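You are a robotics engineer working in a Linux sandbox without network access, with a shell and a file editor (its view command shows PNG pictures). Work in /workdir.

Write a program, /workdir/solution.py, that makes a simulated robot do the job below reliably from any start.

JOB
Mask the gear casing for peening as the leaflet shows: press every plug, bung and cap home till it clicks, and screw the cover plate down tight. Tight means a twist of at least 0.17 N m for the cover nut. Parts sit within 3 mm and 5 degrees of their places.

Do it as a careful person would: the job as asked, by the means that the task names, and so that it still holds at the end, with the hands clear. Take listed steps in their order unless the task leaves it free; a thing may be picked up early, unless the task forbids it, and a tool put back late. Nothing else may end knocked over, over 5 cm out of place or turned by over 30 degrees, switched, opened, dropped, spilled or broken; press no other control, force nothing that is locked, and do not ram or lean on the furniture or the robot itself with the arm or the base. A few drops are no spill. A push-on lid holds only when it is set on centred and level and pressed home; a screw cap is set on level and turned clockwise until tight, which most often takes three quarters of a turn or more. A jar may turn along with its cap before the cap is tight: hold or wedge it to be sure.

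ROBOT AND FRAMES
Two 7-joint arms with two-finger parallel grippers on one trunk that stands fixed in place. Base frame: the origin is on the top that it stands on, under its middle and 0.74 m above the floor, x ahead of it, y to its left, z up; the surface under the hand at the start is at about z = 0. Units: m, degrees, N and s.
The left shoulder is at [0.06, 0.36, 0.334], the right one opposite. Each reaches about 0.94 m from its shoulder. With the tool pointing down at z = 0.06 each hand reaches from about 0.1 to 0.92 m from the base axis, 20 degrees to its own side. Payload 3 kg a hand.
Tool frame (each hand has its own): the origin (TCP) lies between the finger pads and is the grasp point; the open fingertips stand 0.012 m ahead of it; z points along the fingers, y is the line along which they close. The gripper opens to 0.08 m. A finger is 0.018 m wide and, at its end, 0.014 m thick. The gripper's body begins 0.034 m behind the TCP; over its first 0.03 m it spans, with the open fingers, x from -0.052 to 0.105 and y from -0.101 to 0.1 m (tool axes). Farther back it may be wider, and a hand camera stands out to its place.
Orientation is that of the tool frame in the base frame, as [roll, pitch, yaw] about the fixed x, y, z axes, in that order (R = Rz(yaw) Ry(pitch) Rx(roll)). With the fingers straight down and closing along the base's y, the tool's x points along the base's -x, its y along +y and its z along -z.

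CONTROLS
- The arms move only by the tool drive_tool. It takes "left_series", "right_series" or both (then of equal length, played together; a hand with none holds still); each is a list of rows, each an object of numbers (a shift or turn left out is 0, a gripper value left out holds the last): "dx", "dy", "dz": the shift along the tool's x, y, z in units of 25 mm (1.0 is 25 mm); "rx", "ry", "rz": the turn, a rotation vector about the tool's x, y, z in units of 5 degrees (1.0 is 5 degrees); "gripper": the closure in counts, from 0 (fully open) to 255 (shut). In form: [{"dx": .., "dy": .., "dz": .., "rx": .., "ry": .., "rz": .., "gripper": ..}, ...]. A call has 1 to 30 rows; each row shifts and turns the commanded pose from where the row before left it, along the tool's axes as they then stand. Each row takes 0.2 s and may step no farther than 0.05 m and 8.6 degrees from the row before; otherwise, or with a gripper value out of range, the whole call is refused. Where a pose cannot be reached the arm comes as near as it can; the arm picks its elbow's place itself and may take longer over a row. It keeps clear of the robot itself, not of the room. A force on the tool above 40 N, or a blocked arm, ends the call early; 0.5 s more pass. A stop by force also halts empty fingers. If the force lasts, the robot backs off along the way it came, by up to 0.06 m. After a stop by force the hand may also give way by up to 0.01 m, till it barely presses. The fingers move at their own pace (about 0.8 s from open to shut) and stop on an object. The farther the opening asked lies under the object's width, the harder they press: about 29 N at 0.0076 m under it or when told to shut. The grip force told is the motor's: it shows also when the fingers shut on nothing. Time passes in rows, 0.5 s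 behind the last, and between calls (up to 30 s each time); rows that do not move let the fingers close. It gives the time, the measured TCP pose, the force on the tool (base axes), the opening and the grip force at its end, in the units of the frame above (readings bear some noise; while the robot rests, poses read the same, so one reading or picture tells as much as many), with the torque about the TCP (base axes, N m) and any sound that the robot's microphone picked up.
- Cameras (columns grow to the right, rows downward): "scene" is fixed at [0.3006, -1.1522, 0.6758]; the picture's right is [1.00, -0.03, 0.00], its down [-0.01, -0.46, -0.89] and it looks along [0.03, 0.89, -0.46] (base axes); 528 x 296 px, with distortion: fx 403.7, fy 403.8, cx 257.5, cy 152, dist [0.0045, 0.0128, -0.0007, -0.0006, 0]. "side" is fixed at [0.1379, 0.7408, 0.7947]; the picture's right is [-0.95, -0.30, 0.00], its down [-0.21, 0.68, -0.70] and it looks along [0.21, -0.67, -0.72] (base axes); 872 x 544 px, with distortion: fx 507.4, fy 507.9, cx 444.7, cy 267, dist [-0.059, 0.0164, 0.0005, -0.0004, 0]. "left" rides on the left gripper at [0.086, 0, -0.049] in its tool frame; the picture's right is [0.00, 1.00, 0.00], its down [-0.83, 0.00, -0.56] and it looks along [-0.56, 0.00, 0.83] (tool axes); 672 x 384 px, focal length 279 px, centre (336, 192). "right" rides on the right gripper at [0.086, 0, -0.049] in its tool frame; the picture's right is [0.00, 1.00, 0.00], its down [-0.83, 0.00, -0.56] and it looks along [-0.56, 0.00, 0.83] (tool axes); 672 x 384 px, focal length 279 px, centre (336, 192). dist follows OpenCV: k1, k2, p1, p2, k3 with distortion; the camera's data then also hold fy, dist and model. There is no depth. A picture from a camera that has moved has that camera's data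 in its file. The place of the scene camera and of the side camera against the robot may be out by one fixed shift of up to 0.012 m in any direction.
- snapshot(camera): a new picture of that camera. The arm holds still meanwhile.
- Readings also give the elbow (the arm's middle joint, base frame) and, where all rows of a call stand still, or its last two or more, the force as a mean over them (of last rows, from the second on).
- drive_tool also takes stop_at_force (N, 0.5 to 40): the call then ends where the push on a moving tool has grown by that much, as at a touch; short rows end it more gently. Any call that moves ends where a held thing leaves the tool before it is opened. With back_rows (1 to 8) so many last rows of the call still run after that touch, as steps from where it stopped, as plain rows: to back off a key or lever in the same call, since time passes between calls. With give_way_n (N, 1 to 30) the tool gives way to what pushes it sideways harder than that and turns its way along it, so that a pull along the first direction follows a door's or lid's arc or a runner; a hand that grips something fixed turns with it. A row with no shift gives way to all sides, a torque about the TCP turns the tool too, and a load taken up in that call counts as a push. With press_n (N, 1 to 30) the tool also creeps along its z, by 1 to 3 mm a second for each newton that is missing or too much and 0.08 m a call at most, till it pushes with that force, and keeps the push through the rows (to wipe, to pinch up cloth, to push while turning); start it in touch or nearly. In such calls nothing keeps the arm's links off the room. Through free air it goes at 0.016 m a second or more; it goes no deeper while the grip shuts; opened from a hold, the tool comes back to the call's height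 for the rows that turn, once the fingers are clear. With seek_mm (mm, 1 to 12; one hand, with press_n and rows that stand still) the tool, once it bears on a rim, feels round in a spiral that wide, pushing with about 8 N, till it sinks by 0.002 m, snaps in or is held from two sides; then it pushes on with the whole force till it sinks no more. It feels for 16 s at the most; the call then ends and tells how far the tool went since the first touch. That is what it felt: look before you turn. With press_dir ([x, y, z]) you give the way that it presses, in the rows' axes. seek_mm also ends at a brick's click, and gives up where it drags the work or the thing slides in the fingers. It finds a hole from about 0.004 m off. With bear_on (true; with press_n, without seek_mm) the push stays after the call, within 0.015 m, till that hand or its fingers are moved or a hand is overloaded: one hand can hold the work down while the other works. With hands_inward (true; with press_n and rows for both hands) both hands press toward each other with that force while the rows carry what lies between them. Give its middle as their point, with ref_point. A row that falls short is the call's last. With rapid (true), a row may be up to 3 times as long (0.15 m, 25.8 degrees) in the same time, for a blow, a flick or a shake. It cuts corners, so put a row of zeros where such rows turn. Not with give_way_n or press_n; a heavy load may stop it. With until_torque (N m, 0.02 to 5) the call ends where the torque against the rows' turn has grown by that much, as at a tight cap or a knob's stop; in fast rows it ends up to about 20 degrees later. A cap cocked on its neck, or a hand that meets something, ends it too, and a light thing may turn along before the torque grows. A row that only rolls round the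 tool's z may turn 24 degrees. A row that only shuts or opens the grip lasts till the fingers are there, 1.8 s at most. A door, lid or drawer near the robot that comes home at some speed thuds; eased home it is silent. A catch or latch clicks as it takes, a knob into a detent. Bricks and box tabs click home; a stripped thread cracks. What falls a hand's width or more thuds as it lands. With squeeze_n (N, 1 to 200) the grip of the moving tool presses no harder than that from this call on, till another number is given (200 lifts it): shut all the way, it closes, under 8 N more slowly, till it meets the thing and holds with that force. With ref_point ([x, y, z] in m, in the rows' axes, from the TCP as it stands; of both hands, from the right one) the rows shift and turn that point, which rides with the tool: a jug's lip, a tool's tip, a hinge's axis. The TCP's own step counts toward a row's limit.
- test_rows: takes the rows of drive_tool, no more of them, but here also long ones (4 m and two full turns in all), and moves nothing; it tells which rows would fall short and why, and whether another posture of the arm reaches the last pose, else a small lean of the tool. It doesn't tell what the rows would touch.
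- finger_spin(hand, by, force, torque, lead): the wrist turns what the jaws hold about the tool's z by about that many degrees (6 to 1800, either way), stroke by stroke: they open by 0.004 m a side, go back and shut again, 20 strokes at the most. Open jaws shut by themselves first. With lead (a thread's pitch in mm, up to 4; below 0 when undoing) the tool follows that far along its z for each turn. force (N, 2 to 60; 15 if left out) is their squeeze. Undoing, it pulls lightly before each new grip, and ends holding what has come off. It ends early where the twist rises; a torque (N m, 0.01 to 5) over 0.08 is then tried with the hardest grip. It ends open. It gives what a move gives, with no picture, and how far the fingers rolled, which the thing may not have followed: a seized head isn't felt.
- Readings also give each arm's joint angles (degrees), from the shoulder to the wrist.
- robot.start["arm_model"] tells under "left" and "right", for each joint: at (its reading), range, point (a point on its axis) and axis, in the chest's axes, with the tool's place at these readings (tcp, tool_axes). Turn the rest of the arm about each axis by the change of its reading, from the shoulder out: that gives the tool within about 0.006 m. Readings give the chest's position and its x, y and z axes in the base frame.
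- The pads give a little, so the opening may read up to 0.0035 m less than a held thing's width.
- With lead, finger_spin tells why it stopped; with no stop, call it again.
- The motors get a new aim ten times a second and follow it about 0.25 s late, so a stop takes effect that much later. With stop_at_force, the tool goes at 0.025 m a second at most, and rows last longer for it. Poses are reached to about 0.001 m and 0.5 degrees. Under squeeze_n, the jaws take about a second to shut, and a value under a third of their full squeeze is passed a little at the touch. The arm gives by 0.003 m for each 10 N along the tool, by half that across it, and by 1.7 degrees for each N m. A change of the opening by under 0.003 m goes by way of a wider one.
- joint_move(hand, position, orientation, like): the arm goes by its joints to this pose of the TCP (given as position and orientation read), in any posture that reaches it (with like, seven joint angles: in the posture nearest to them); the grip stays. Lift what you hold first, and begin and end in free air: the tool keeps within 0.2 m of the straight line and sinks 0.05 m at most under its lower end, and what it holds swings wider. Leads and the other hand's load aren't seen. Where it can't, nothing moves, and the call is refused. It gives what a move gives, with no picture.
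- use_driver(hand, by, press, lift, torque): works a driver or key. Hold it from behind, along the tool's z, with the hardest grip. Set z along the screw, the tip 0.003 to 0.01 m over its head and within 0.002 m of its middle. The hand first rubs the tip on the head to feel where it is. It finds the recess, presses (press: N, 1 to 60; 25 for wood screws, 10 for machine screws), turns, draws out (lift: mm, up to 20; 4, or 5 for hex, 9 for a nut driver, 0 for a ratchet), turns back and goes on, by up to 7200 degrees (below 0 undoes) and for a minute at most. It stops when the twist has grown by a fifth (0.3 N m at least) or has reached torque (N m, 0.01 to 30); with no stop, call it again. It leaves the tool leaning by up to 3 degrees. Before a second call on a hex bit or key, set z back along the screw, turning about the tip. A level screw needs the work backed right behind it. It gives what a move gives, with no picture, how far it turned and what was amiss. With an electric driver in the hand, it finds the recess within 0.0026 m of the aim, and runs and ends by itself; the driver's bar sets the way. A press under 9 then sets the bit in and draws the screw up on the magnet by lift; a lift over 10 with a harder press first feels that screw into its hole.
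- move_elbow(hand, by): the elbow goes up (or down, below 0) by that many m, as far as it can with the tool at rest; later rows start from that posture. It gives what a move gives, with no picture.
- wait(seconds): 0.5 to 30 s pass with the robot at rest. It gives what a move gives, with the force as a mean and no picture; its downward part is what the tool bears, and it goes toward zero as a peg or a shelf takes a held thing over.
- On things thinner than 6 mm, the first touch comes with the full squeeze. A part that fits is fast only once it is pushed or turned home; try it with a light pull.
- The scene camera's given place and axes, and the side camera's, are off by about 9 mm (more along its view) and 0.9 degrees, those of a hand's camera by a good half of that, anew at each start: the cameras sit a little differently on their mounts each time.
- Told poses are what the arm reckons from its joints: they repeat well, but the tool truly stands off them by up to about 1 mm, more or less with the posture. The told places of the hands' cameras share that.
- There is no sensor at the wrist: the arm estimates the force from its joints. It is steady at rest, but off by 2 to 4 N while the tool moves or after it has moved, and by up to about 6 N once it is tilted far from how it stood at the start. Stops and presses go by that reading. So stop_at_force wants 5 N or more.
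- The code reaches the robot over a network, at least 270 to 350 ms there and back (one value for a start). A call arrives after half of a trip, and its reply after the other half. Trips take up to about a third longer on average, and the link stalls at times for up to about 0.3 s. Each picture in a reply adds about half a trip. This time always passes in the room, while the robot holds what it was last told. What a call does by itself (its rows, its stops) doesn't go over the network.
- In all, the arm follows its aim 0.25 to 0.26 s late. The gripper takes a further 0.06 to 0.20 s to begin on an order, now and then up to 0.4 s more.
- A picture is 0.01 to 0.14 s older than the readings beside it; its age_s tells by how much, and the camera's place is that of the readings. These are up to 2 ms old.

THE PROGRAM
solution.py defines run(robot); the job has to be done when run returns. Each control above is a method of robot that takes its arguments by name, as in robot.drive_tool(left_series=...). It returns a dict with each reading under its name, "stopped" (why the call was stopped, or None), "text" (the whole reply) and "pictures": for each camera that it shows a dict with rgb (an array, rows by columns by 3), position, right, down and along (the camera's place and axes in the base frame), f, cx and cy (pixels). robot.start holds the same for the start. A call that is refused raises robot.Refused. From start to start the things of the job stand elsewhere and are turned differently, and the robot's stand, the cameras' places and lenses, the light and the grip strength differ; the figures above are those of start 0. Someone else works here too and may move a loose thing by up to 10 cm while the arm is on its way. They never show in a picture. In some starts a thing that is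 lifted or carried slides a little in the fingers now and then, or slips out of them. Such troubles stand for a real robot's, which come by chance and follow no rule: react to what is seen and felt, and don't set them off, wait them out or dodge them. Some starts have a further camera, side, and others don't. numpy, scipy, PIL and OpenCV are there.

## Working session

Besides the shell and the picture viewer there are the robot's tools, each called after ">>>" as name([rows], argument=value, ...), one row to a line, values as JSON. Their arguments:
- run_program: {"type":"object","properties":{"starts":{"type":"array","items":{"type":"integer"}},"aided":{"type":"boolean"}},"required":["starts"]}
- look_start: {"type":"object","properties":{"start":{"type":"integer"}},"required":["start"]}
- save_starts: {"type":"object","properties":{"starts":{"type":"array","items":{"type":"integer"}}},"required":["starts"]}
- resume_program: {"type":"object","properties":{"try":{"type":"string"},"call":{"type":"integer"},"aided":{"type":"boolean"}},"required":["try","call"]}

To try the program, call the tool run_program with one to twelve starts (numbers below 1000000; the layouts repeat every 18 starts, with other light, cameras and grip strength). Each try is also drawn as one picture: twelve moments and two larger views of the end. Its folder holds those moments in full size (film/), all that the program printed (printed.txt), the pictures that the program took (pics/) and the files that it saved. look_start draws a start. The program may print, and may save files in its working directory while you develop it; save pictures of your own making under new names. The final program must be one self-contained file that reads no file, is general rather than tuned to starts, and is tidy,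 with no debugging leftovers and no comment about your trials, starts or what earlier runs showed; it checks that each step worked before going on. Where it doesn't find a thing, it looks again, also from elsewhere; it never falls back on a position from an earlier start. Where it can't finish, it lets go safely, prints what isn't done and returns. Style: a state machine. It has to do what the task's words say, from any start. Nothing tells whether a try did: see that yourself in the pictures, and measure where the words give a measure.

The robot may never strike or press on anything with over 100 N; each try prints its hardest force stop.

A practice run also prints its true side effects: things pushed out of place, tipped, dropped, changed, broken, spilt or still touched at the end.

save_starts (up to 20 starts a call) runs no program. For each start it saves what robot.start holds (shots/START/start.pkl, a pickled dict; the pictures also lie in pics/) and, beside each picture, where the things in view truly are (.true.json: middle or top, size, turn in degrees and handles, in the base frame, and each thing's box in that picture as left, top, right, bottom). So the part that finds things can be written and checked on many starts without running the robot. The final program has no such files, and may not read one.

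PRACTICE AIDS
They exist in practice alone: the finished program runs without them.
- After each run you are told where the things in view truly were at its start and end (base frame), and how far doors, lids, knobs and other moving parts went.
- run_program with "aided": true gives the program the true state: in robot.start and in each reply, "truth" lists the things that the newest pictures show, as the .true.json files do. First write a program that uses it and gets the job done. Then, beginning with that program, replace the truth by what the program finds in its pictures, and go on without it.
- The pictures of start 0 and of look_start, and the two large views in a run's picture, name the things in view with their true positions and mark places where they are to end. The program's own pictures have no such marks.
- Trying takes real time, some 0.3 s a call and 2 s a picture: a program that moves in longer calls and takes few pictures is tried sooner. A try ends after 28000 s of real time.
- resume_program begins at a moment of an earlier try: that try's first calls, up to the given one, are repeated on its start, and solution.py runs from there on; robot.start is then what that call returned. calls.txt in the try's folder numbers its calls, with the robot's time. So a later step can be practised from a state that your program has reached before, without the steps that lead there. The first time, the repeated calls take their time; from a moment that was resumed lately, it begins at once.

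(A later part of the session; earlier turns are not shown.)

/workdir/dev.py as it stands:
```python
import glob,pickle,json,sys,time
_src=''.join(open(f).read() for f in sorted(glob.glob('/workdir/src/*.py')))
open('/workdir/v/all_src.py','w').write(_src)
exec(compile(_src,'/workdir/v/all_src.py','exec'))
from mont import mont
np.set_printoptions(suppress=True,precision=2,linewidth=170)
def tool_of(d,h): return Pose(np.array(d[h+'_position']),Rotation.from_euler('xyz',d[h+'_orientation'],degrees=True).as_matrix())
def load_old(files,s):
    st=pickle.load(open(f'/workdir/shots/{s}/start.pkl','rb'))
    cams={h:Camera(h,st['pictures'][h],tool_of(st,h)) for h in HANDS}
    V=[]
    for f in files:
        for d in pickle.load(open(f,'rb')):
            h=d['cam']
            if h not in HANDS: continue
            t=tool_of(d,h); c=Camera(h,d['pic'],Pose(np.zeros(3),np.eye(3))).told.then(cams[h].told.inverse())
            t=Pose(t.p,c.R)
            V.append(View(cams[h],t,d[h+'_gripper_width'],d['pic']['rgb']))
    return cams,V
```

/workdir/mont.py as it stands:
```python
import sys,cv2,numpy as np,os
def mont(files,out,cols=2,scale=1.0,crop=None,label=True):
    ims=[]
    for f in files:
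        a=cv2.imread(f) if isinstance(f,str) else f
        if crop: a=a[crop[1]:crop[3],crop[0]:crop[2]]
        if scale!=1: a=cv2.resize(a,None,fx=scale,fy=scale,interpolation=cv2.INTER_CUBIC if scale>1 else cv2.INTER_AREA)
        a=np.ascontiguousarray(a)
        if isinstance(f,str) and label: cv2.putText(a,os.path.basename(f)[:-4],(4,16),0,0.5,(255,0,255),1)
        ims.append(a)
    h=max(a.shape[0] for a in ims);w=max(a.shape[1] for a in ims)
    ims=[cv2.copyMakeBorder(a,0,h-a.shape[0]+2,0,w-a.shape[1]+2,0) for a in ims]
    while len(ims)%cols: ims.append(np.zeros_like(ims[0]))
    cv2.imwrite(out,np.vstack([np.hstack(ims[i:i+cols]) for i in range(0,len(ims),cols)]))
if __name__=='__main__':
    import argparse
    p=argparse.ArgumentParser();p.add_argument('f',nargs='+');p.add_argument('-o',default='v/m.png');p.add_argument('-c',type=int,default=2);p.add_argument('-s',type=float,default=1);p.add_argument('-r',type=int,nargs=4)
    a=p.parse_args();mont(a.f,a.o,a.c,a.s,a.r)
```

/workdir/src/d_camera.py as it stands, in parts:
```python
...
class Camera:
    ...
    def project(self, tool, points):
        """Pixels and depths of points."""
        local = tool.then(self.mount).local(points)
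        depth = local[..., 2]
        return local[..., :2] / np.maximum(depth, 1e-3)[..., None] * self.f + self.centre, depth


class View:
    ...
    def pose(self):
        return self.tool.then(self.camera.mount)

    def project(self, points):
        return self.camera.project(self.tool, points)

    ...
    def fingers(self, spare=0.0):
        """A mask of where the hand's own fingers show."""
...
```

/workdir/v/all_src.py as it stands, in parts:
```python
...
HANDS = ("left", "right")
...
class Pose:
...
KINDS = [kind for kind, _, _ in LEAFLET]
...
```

```bash
cd /workdir; cat >> dev.py <<'E'
def load_cal(s,extra=()):
    cams,V=load_old([f'/workdir/runs/010_start{s}/log.pkl',*extra],s)
    p,R,m=pickle.load(open('/workdir/v/cal.pkl','rb'))[s]
    for h in HANDS: cams[h].mount=Pose(*m[h])
    return cams,V,Pose(p,R)
def outline_on(rgb,mask,col=(255,0,255),s=1):
    a=cv2.resize(rgb,None,fx=s,fy=s,interpolation=cv2.INTER_CUBIC) if s!=1 else rgb.copy()
    m=cv2.resize(mask.astype(np.float32),None,fx=s,fy=s,interpolation=cv2.INTER_LINEAR)>0.5
    cs,_=cv2.findContours(m.astype(np.uint8),cv2.RETR_LIST,cv2.CHAIN_APPROX_NONE); cv2.drawContours(a,cs,-1,col,1); return a
def bgr(a): return np.ascontiguousarray(a[...,::-1])
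E
cat > t2.py <<'E'
from dev import *
ims=[]
cams,V,c=load_cal(0,['runs/003_start0/log.pkl'])
R=[v for v in V if v.camera.hand=='right']
for v in R[-3:]+[load_cal(6)[1][0],load_cal(8)[1][0],load_cal(17)[1][1]]:
    ims.append(bgr(outline_on(v.rgb,v.fingers())[230:]))
mont(ims,'v/m.png',2,1.3)
E
python3 t2.py
```

```text
(no output)
```

View /workdir/v/m.png

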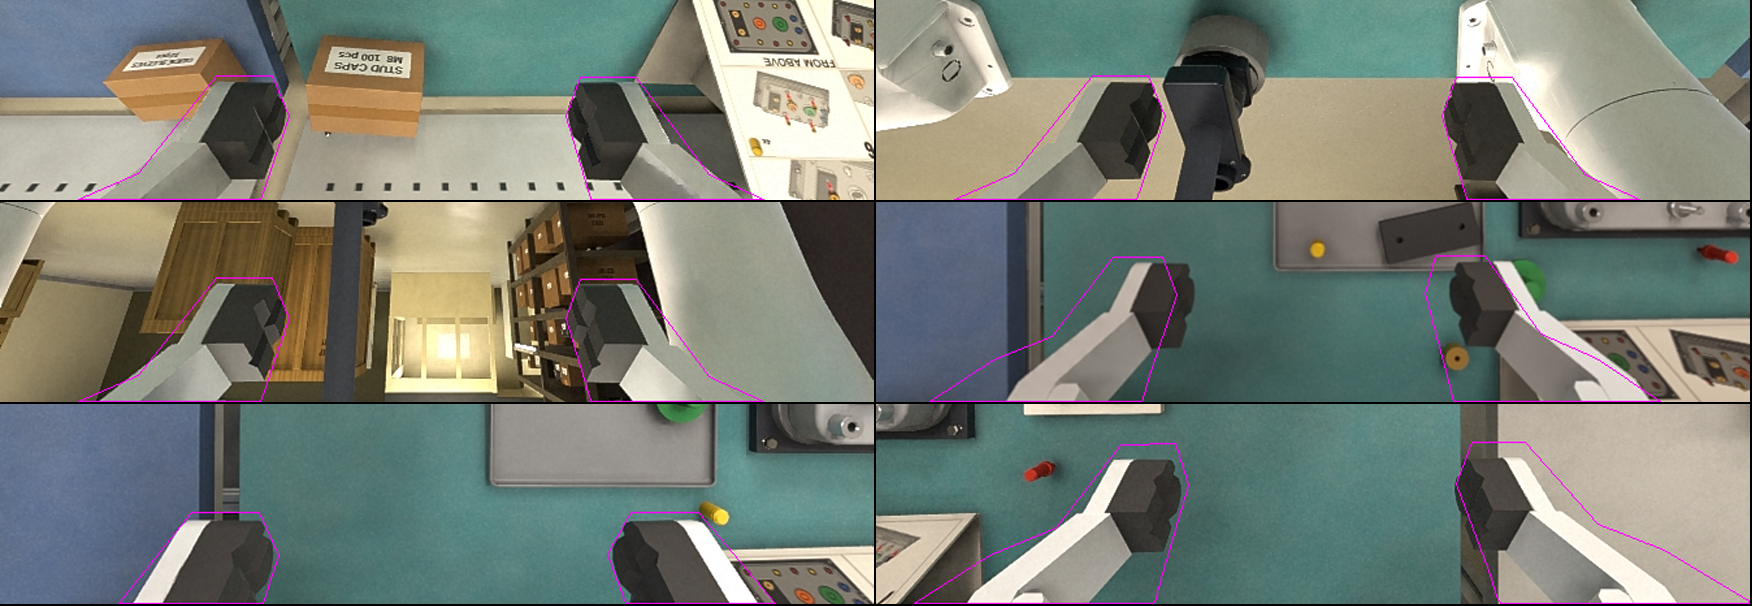

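```bash
cd /workdir; cat >> dev.py <<'E'
def truth(s):
    T={}
    for f in glob.glob(f'/workdir/shots/{s}/pics/*.true.json'):
        for t in json.load(open(f))['things']: T[(t['name'],tuple(t['centre']))]=t
    return list(T.values())
KIND={k.name:k for k in KINDS}
E
cat > t3.py <<'E'
from dev import *
import matplotlib; matplotlib.use('Agg'); import matplotlib.pyplot as plt
E
python3 t3.py; cat > t3.py <<'E'
from dev import *
# mat colour per camera in all 18 starts
for s in range(18):
    st=pickle.load(open(f'shots/{s}/start.pkl','rb'));o=[]
    for h in HANDS:
        a=st['pictures'][h]['rgb'].astype(float)
        m=(a[...,1]>a[...,0]*1.2)&(a[...,2]>a[...,0]*1.05)&(a[...,1]>a[...,2]*0.9)
        o+=[np.median(a[m],0),round(m.mean(),2)]
    print(s,*o)
E
python3 t3.py
```

```text
0 [69. 98. 87.] 0.34 [ 95. 139. 129.] 0.37
1 [70. 95. 88.] 0.32 [57. 76. 69.] 0.29
2 [56. 82. 78.] 0.31 [63. 91. 86.] 0.33
3 [ 78. 111. 105.] 0.1 [ 72. 104.  96.] 0.32
4 [63. 93. 88.] 0.3 [ 73. 106. 101.] 0.26
5 [66. 89. 82.] 0.35 [59. 89. 86.] 0.28
6 [67. 93. 86.] 0.33 [ 81. 114. 109.] 0.29
7 [ 73. 102.  96.] 0.33 [60. 89. 83.] 0.31
8 [69. 95. 89.] 0.15 [ 89. 130. 126.] 0.3
9 [ 67. 100.  92.] 0.38 [ 71. 107. 101.] 0.33
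10 [69. 99. 93.] 0.36 [ 78. 109. 100.] 0.26
11 [ 77. 111. 101.] 0.4 [ 81. 118. 107.] 0.35
12 [58. 85. 83.] 0.28 [ 74. 119. 118.] 0.28
13 [67. 90. 83.] 0.4 [ 82. 111. 103.] 0.32
14 [ 77. 107.  96.] 0.4 [ 72. 101.  92.] 0.3
15 [ 92. 134. 127.] 0.28 [ 74. 111. 102.] 0.36
16 [ 75. 108. 107.] 0.26 [ 71. 108. 105.] 0.31
17 [ 84. 119. 113.] 0.36 [ 71. 101.  94.] 0.3Traceback (most recent call last):
  File "/workdir/t3.py", line 2, in <module>
    import matplotlib; matplotlib.use('Agg'); import matplotlib.pyplot as plt
    ^^^^^^^^^^^^^^^^^
ModuleNotFoundError: No module named 'matplotlib'
```

```bash
cd /workdir; cat > t3.py <<'E'
from dev import *
W=np.full((520,1460,3),255,np.uint8); W2=W.copy()
COL=dict(brass=(0,110,140),orange=(0,120,255),green=(0,160,0),blue=(255,60,0),yellow=(0,220,220),red=(0,0,220),black=(0,0,0))
def hs(a):
    h=cv2.cvtColor(a.reshape(-1,1,3).astype(np.float32)/255,cv2.COLOR_RGB2HSV)[:,0]; return (h[:,0]+30)%360,h[:,1],h[:,2]
bg=[];fg={c:[] for c in COL}
for s in (0,2,3,5,6,8,13,17):
    cams,V,c=load_cal(s)
    for h in HANDS:
        a=np.vstack([v.rgb.reshape(-1,3) for v in V if v.camera.hand==h]).astype(float)
        m=(a[...,1]>a[...,0]*1.2)&(a[...,2]>a[...,0]*1.05)&(a[...,1]>a[...,2]*0.9)
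        r=np.median(a[m]/a[m][:,1:2],0); cams[h].gains=np.array([.70,1,.94])/r; print(s,h,cams[h].gains)
    for v in V:
        a=v.rgb*v.camera.gains; F=v.fingers(.004)
        for t in truth(s):
            k=KIND[t['name']]; px,d=v.project(np.array(t['centre'])+[0,0,0.004 if t['tilt']<30 else 0]); r=max(1,int(0.0035/d*279))
            x,y=np.round(px).astype(int)
            if 5<x<666 and 5<y<378 and d>0 and not F[y,x]: fg[k.colour].append(a[y-r:y+r+1,x-r:x+r+1].reshape(-1,3))
        P=np.c_[np.random.uniform(.12,.52,1500),np.random.uniform(-.5,.6,1500),np.zeros(1500)]
        P=P[np.min([np.hypot(*(P[:,:2]-t['centre'][:2]).T) for t in truth(s)],0)>0.05]
        px,d=v.project(P); px=np.round(px).astype(int); ok=(px>0).all(1)&(px<[672,384]).all(1)&(d>0)
        bg.append(a[px[ok,1],px[ok,0]])
for a,c in [(np.vstack(bg),(170,170,170))]+[(np.vstack(fg[k]),COL[k]) for k in COL]:
    H,S,Vv=hs(a); x=(H*4).astype(int); W[np.clip(500-S*500,0,519).astype(int),x]=c; ok=S>0.3; W2[np.clip(500-Vv*450,0,519).astype(int)[ok],x[ok]]=c
for h in range(0,360,10):
    for w in (W,W2): cv2.putText(w,str(h-30),(h*4,515),0,0.35,(0,0,0)); cv2.line(w,(h*4,495),(h*4,505),(0,0,0))
for y in range(0,500,50): W[y,::6]=0
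cv2.imwrite('v/m.png',np.vstack([W,W2])[:,:1150])
E
python3 t3.py
```

```text
0 left [0.98 1.   1.05]
0 right [0.99 1.   1.02]
2 left [1.01 1.   1.  ]
2 right [0.97 1.   1.  ]
3 left [0.98 1.   1.  ]
3 right [0.99 1.   1.02]
5 left [0.94 1.   1.01]
5 right [1.02 1.   0.98]
6 left [0.96 1.   1.01]
6 right [0.97 1.   0.99]
8 left [0.96 1.   1.01]
8 right [0.99 1.   0.97]
13 left [0.94 1.   1.01]
13 right [0.92 1.   1.02]
17 left [0.99 1.   0.98]
17 right [0.97 1.   1.02]
```

View /workdir/v/m.png

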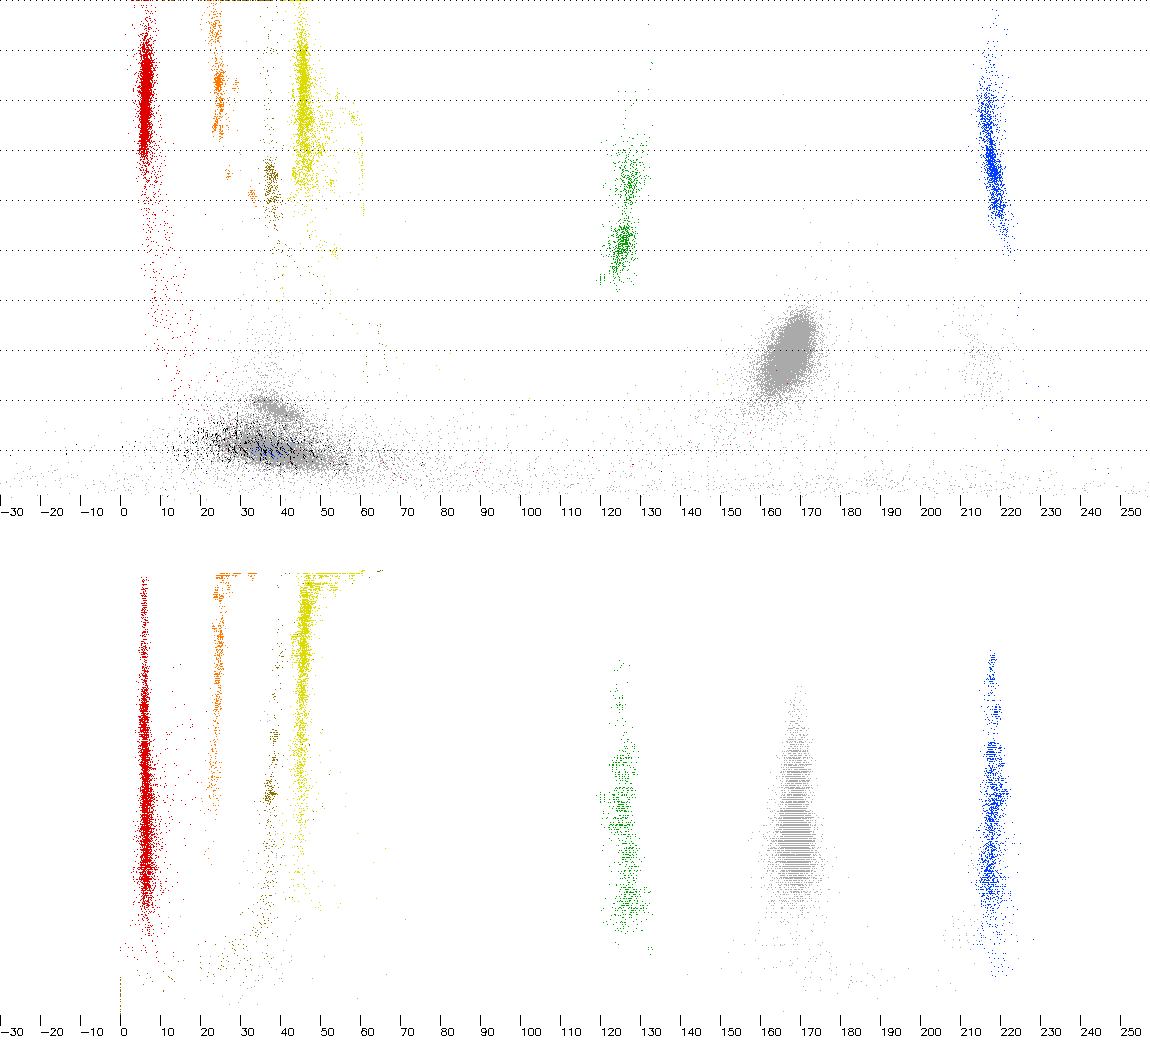

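```bash
cd /workdir; cat >> dev.py <<'E'
def rect(v,z,x0,x1,y0,y1,k=2,origin=(0,0),grid=20):
    X,Y=np.meshgrid(np.arange(x0,x1,1/k),np.arange(y0,y1,1/k),indexing='ij')
    px,d=v.project(np.stack([X/1000+origin[0],Y/1000+origin[1],X*0+z/1000],-1))
    a=cv2.remap(bgr(v.rgb),px[...,0].astype(np.float32),px[...,1].astype(np.float32),cv2.INTER_CUBIC)
    for x in range(-1000,1000,grid):
        if x0<=x<x1: a[int((x-x0)*k),::4]=(255,0,255); cv2.putText(a,str(x),(0,int((x-x0)*k)),0,0.35,(0,255,255))
        if y0<=x<y1: a[::4,int((x-y0)*k)]=(255,0,255); cv2.putText(a,str(x),(int((x-y0)*k),10),0,0.3,(0,255,255))
    return a
E
cat > t2.py <<'E'
from dev import *
cams,V,c=load_cal(0,['runs/003_start0/log.pkl','runs/002_start0/log.pkl'])
for i,v in enumerate(V): print(i,v.camera.hand,v.pose.p*1000-c.p*1000,v.pose.R[:,2])
o=c.p[:2]
mont([rect(V[2],10,-130,130,-200,200,2,o),rect(V[5],10,-130,130,-200,200,2,o),rect(V[0],10,-130,130,-200,200,2,o),rect(V[1],10,-130,130,-200,200,2,o),rect(V[2],52,-130,130,-200,200,2,o),rect(V[5],52,-130,130,-200,200,2,o)],'v/m.png',2)
E
python3 t2.py
```

```text
0 right [  13.26 -485.91  389.24] [-0.   -0.01 -1.  ]
1 left [ 17.17 431.23 395.32] [ 0.01 -0.   -1.  ]
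2 right [  26.63 -114.55  365.24] [ 0.07 -0.01 -1.  ]
3 right [ -39.39 -215.87  356.18] [-0.19 -0.   -0.98]
4 right [  -4.63 -265.63  335.08] [ 0.49 -0.   -0.87]
5 left [ 31.11 132.13 372.72] [ 0.07 -0.   -1.  ]
6 left [-34.07 132.25 362.08] [-0.18  0.   -0.98]
7 left [ -4.62 282.79 342.08] [ 0.49 -0.   -0.87]
8 right [-20.    -0.33 332.13] [ 0.07 -0.   -1.  ]
9 right [-43.85 -44.48 294.74] [ 0.18  0.17 -0.97]
10 right [  -1.43 -104.61  280.96] [ 0.    0.4  -0.92]
11 right [ 88.55 -94.95 241.41] [-0.39  0.41 -0.82]
12 right [-49.06 -26.7  202.46] [ 0.28  0.48 -0.83]
13 right [-95.77 -71.21 200.94] [ 0.56 -0.   -0.83]
14 right [-96.05  70.41 201.12] [ 0.56 -0.01 -0.83]
15 right [-38.4   41.13 294.89] [ 0.16 -0.17 -0.97]
16 right [  4.67  97.28 279.96] [-0.   -0.41 -0.91]
17 right [ 36.75  98.91 267.64] [-0.14 -0.44 -0.89]
18 right [-44.72  22.79 201.2 ] [ 0.28 -0.49 -0.83]
19 right [ -78.78 -486.15  347.58] [ 0.56 -0.   -0.83]
20 right [ -78.58 -485.85  347.66] [ 0.56 -0.   -0.83]
21 right [ -78.58 -485.85  347.66] [ 0.56 -0.   -0.83]
22 right [ -78.58 -485.84  347.58] [ 0.56 -0.   -0.83]
23 left [-17.4   -1.84 338.59] [ 0.08 -0.   -1.  ]
24 left [-40.03 -46.93 301.82] [ 0.17  0.17 -0.97]
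25 left [   2.72 -104.07  288.1 ] [ 0.    0.41 -0.91]
26 left [  60.78 -103.03  263.06] [-0.26  0.44 -0.86]
27 left [-47.33 -29.08 210.  ] [ 0.28  0.49 -0.83]
28 left [-96.   -73.28 208.53] [ 0.56  0.01 -0.83]
29 left [-96.38  66.34 208.02] [ 0.57 -0.   -0.82]
30 left [-39.02  38.78 302.53] [ 0.17 -0.18 -0.97]
31 left [  1.8   96.52 287.7 ] [ 0.   -0.41 -0.91]
32 left [ 92.    85.62 249.88] [-0.4  -0.4  -0.82]
33 left [-47.54  21.78 209.78] [ 0.28 -0.49 -0.83]
34 left [-79.07 351.62 355.53] [ 0.56 -0.   -0.83]
35 left [-78.91 351.44 355.37] [ 0.56 -0.   -0.83]
36 left [-78.91 351.44 355.27] [ 0.56 -0.   -0.83]
37 left [-78.91 351.44 355.27] [ 0.56 -0.   -0.83]
38 right [  -1.35 -171.75  297.3 ] [-0.56  0.   -0.83]
39 right [  60.54 -171.87  246.77] [-0.9   0.   -0.43]
40 right [ -79.03 -215.93  347.19] [ 0.56 -0.01 -0.83]
41 right [ -6.26 -64.44 325.07] [ 0.24 -0.   -0.97]
42 right [ 13.88 -35.07 235.06] [ 0.24 -0.01 -0.97]
43 right [-69.49 -36.48 186.71] [ 0.57 -0.   -0.83]
44 right [ -68.33 -106.01  168.16] [ 0.56 -0.01 -0.83]
45 right [ -26.99 -182.58  187.75] [ 0.28  0.48 -0.83]
46 right [-20.27  39.7  187.39] [ 0.27 -0.49 -0.83]
47 right [ 10.53  34.89 215.03] [ 0.81 -0.01 -0.58]
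48 left [-39.69 386.97 125.03] [ 0.56 -0.   -0.83]
49 left [ 19.88 469.84 125.25] [ 0.19 -0.53 -0.83]
```

View /workdir/v/m.png

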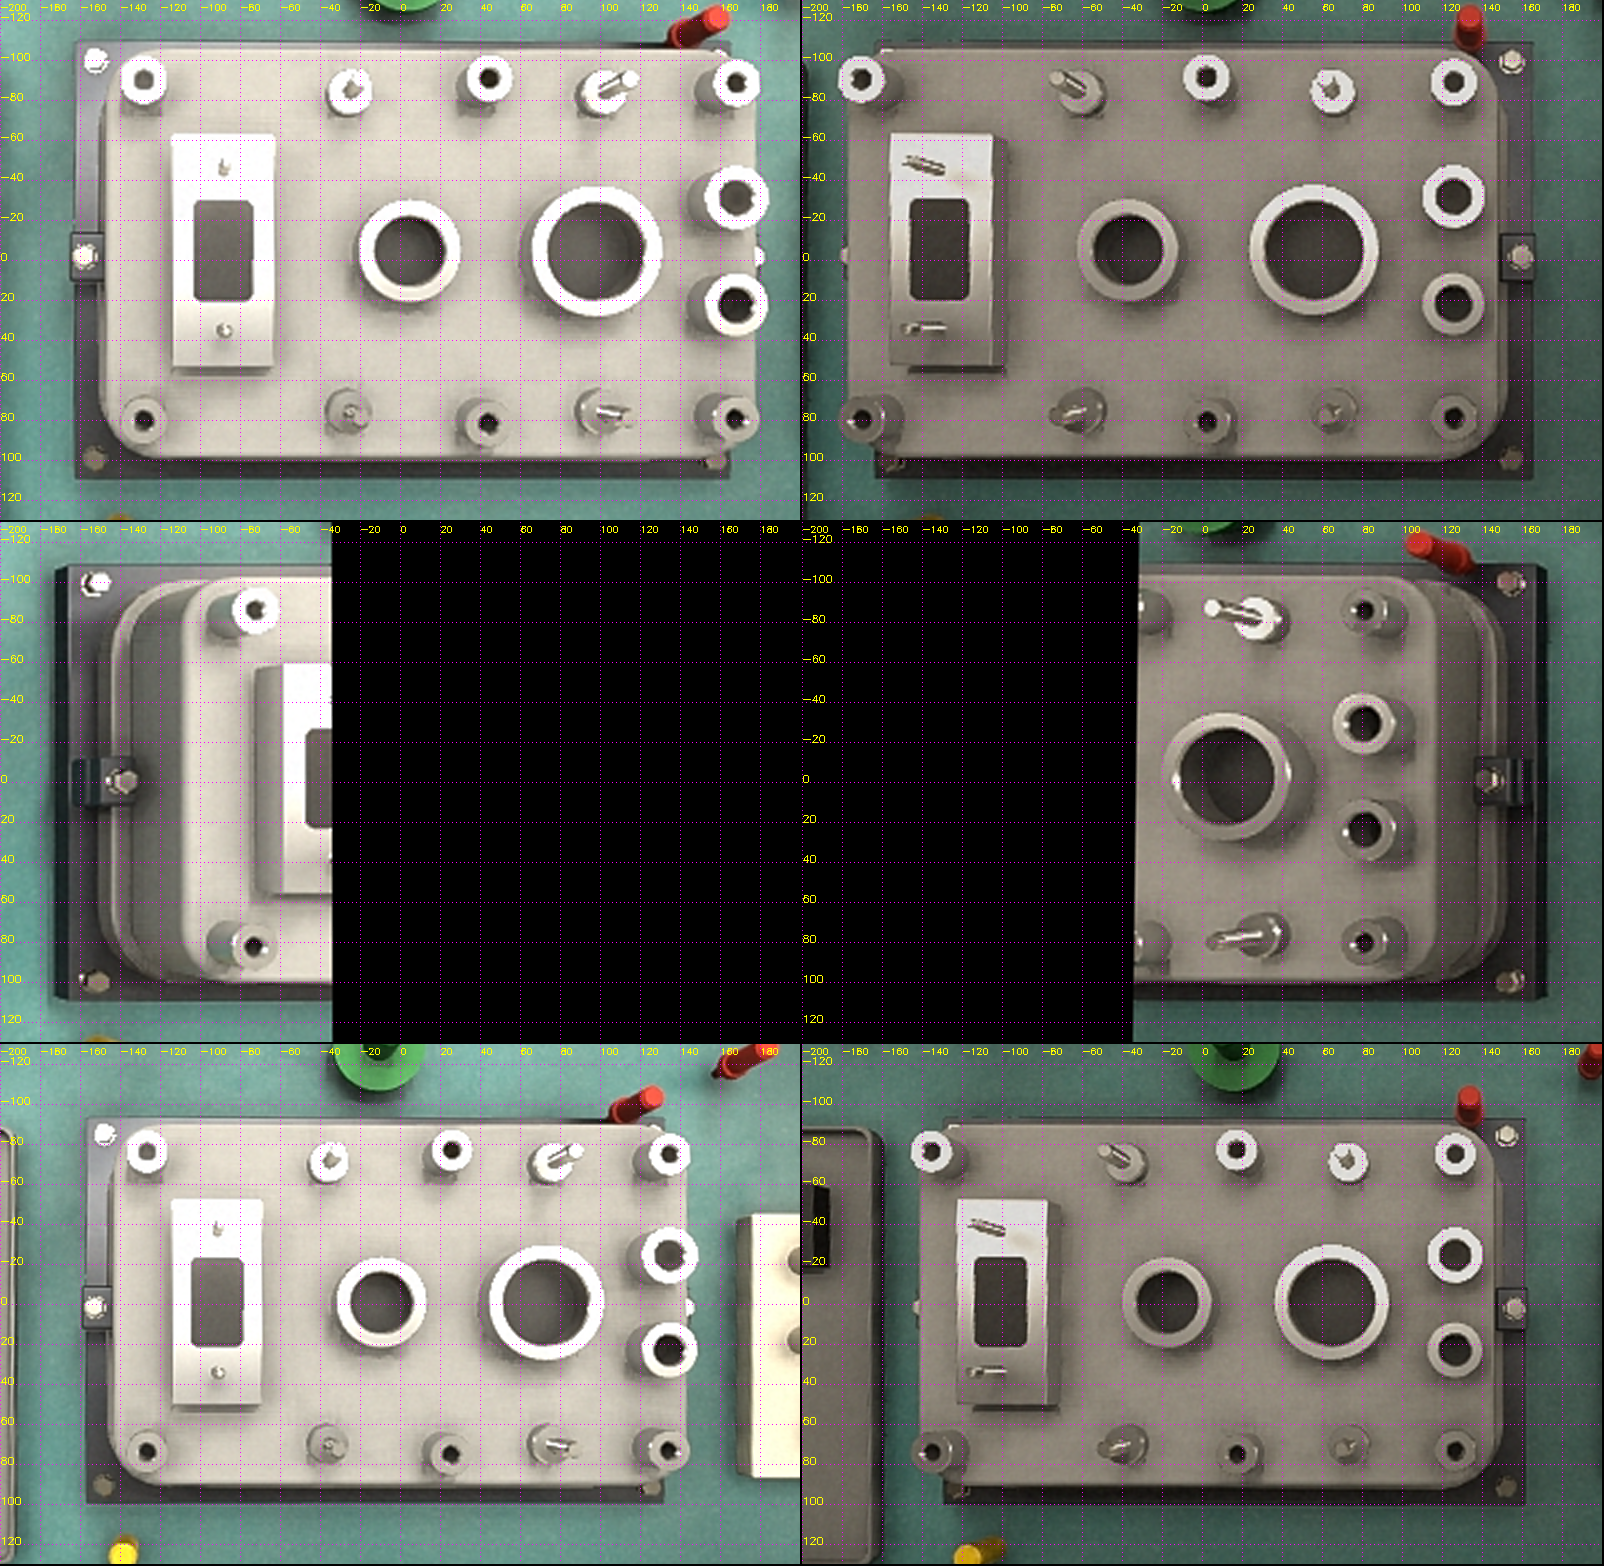

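```bash
cd /workdir; cat > t2.py <<'E'
from dev import *
cams,V,c=load_cal(0,['runs/003_start0/log.pkl','runs/002_start0/log.pkl'])
o=c.p[:2]
mont([rect(V[0],9,-130,160,-460,-180,2,o),rect(V[2],9,-130,160,-460,-180,2,o),rect(V[40],9,-130,160,-460,-180,2,o),rect(V[1],12,-130,160,150,430,2,o),rect(V[5],12,-130,160,150,430,2,o),rect(V[7],12,-130,160,150,430,2,o)],'v/m.png',3)
mont([rect(V[i],7,150,520,-620,500,0.8,o,50) for i in (4,7,22,34,2,5,40,47)],'v/m2.png',2)
E
python3 t2.py
```

```text
(no output)
```

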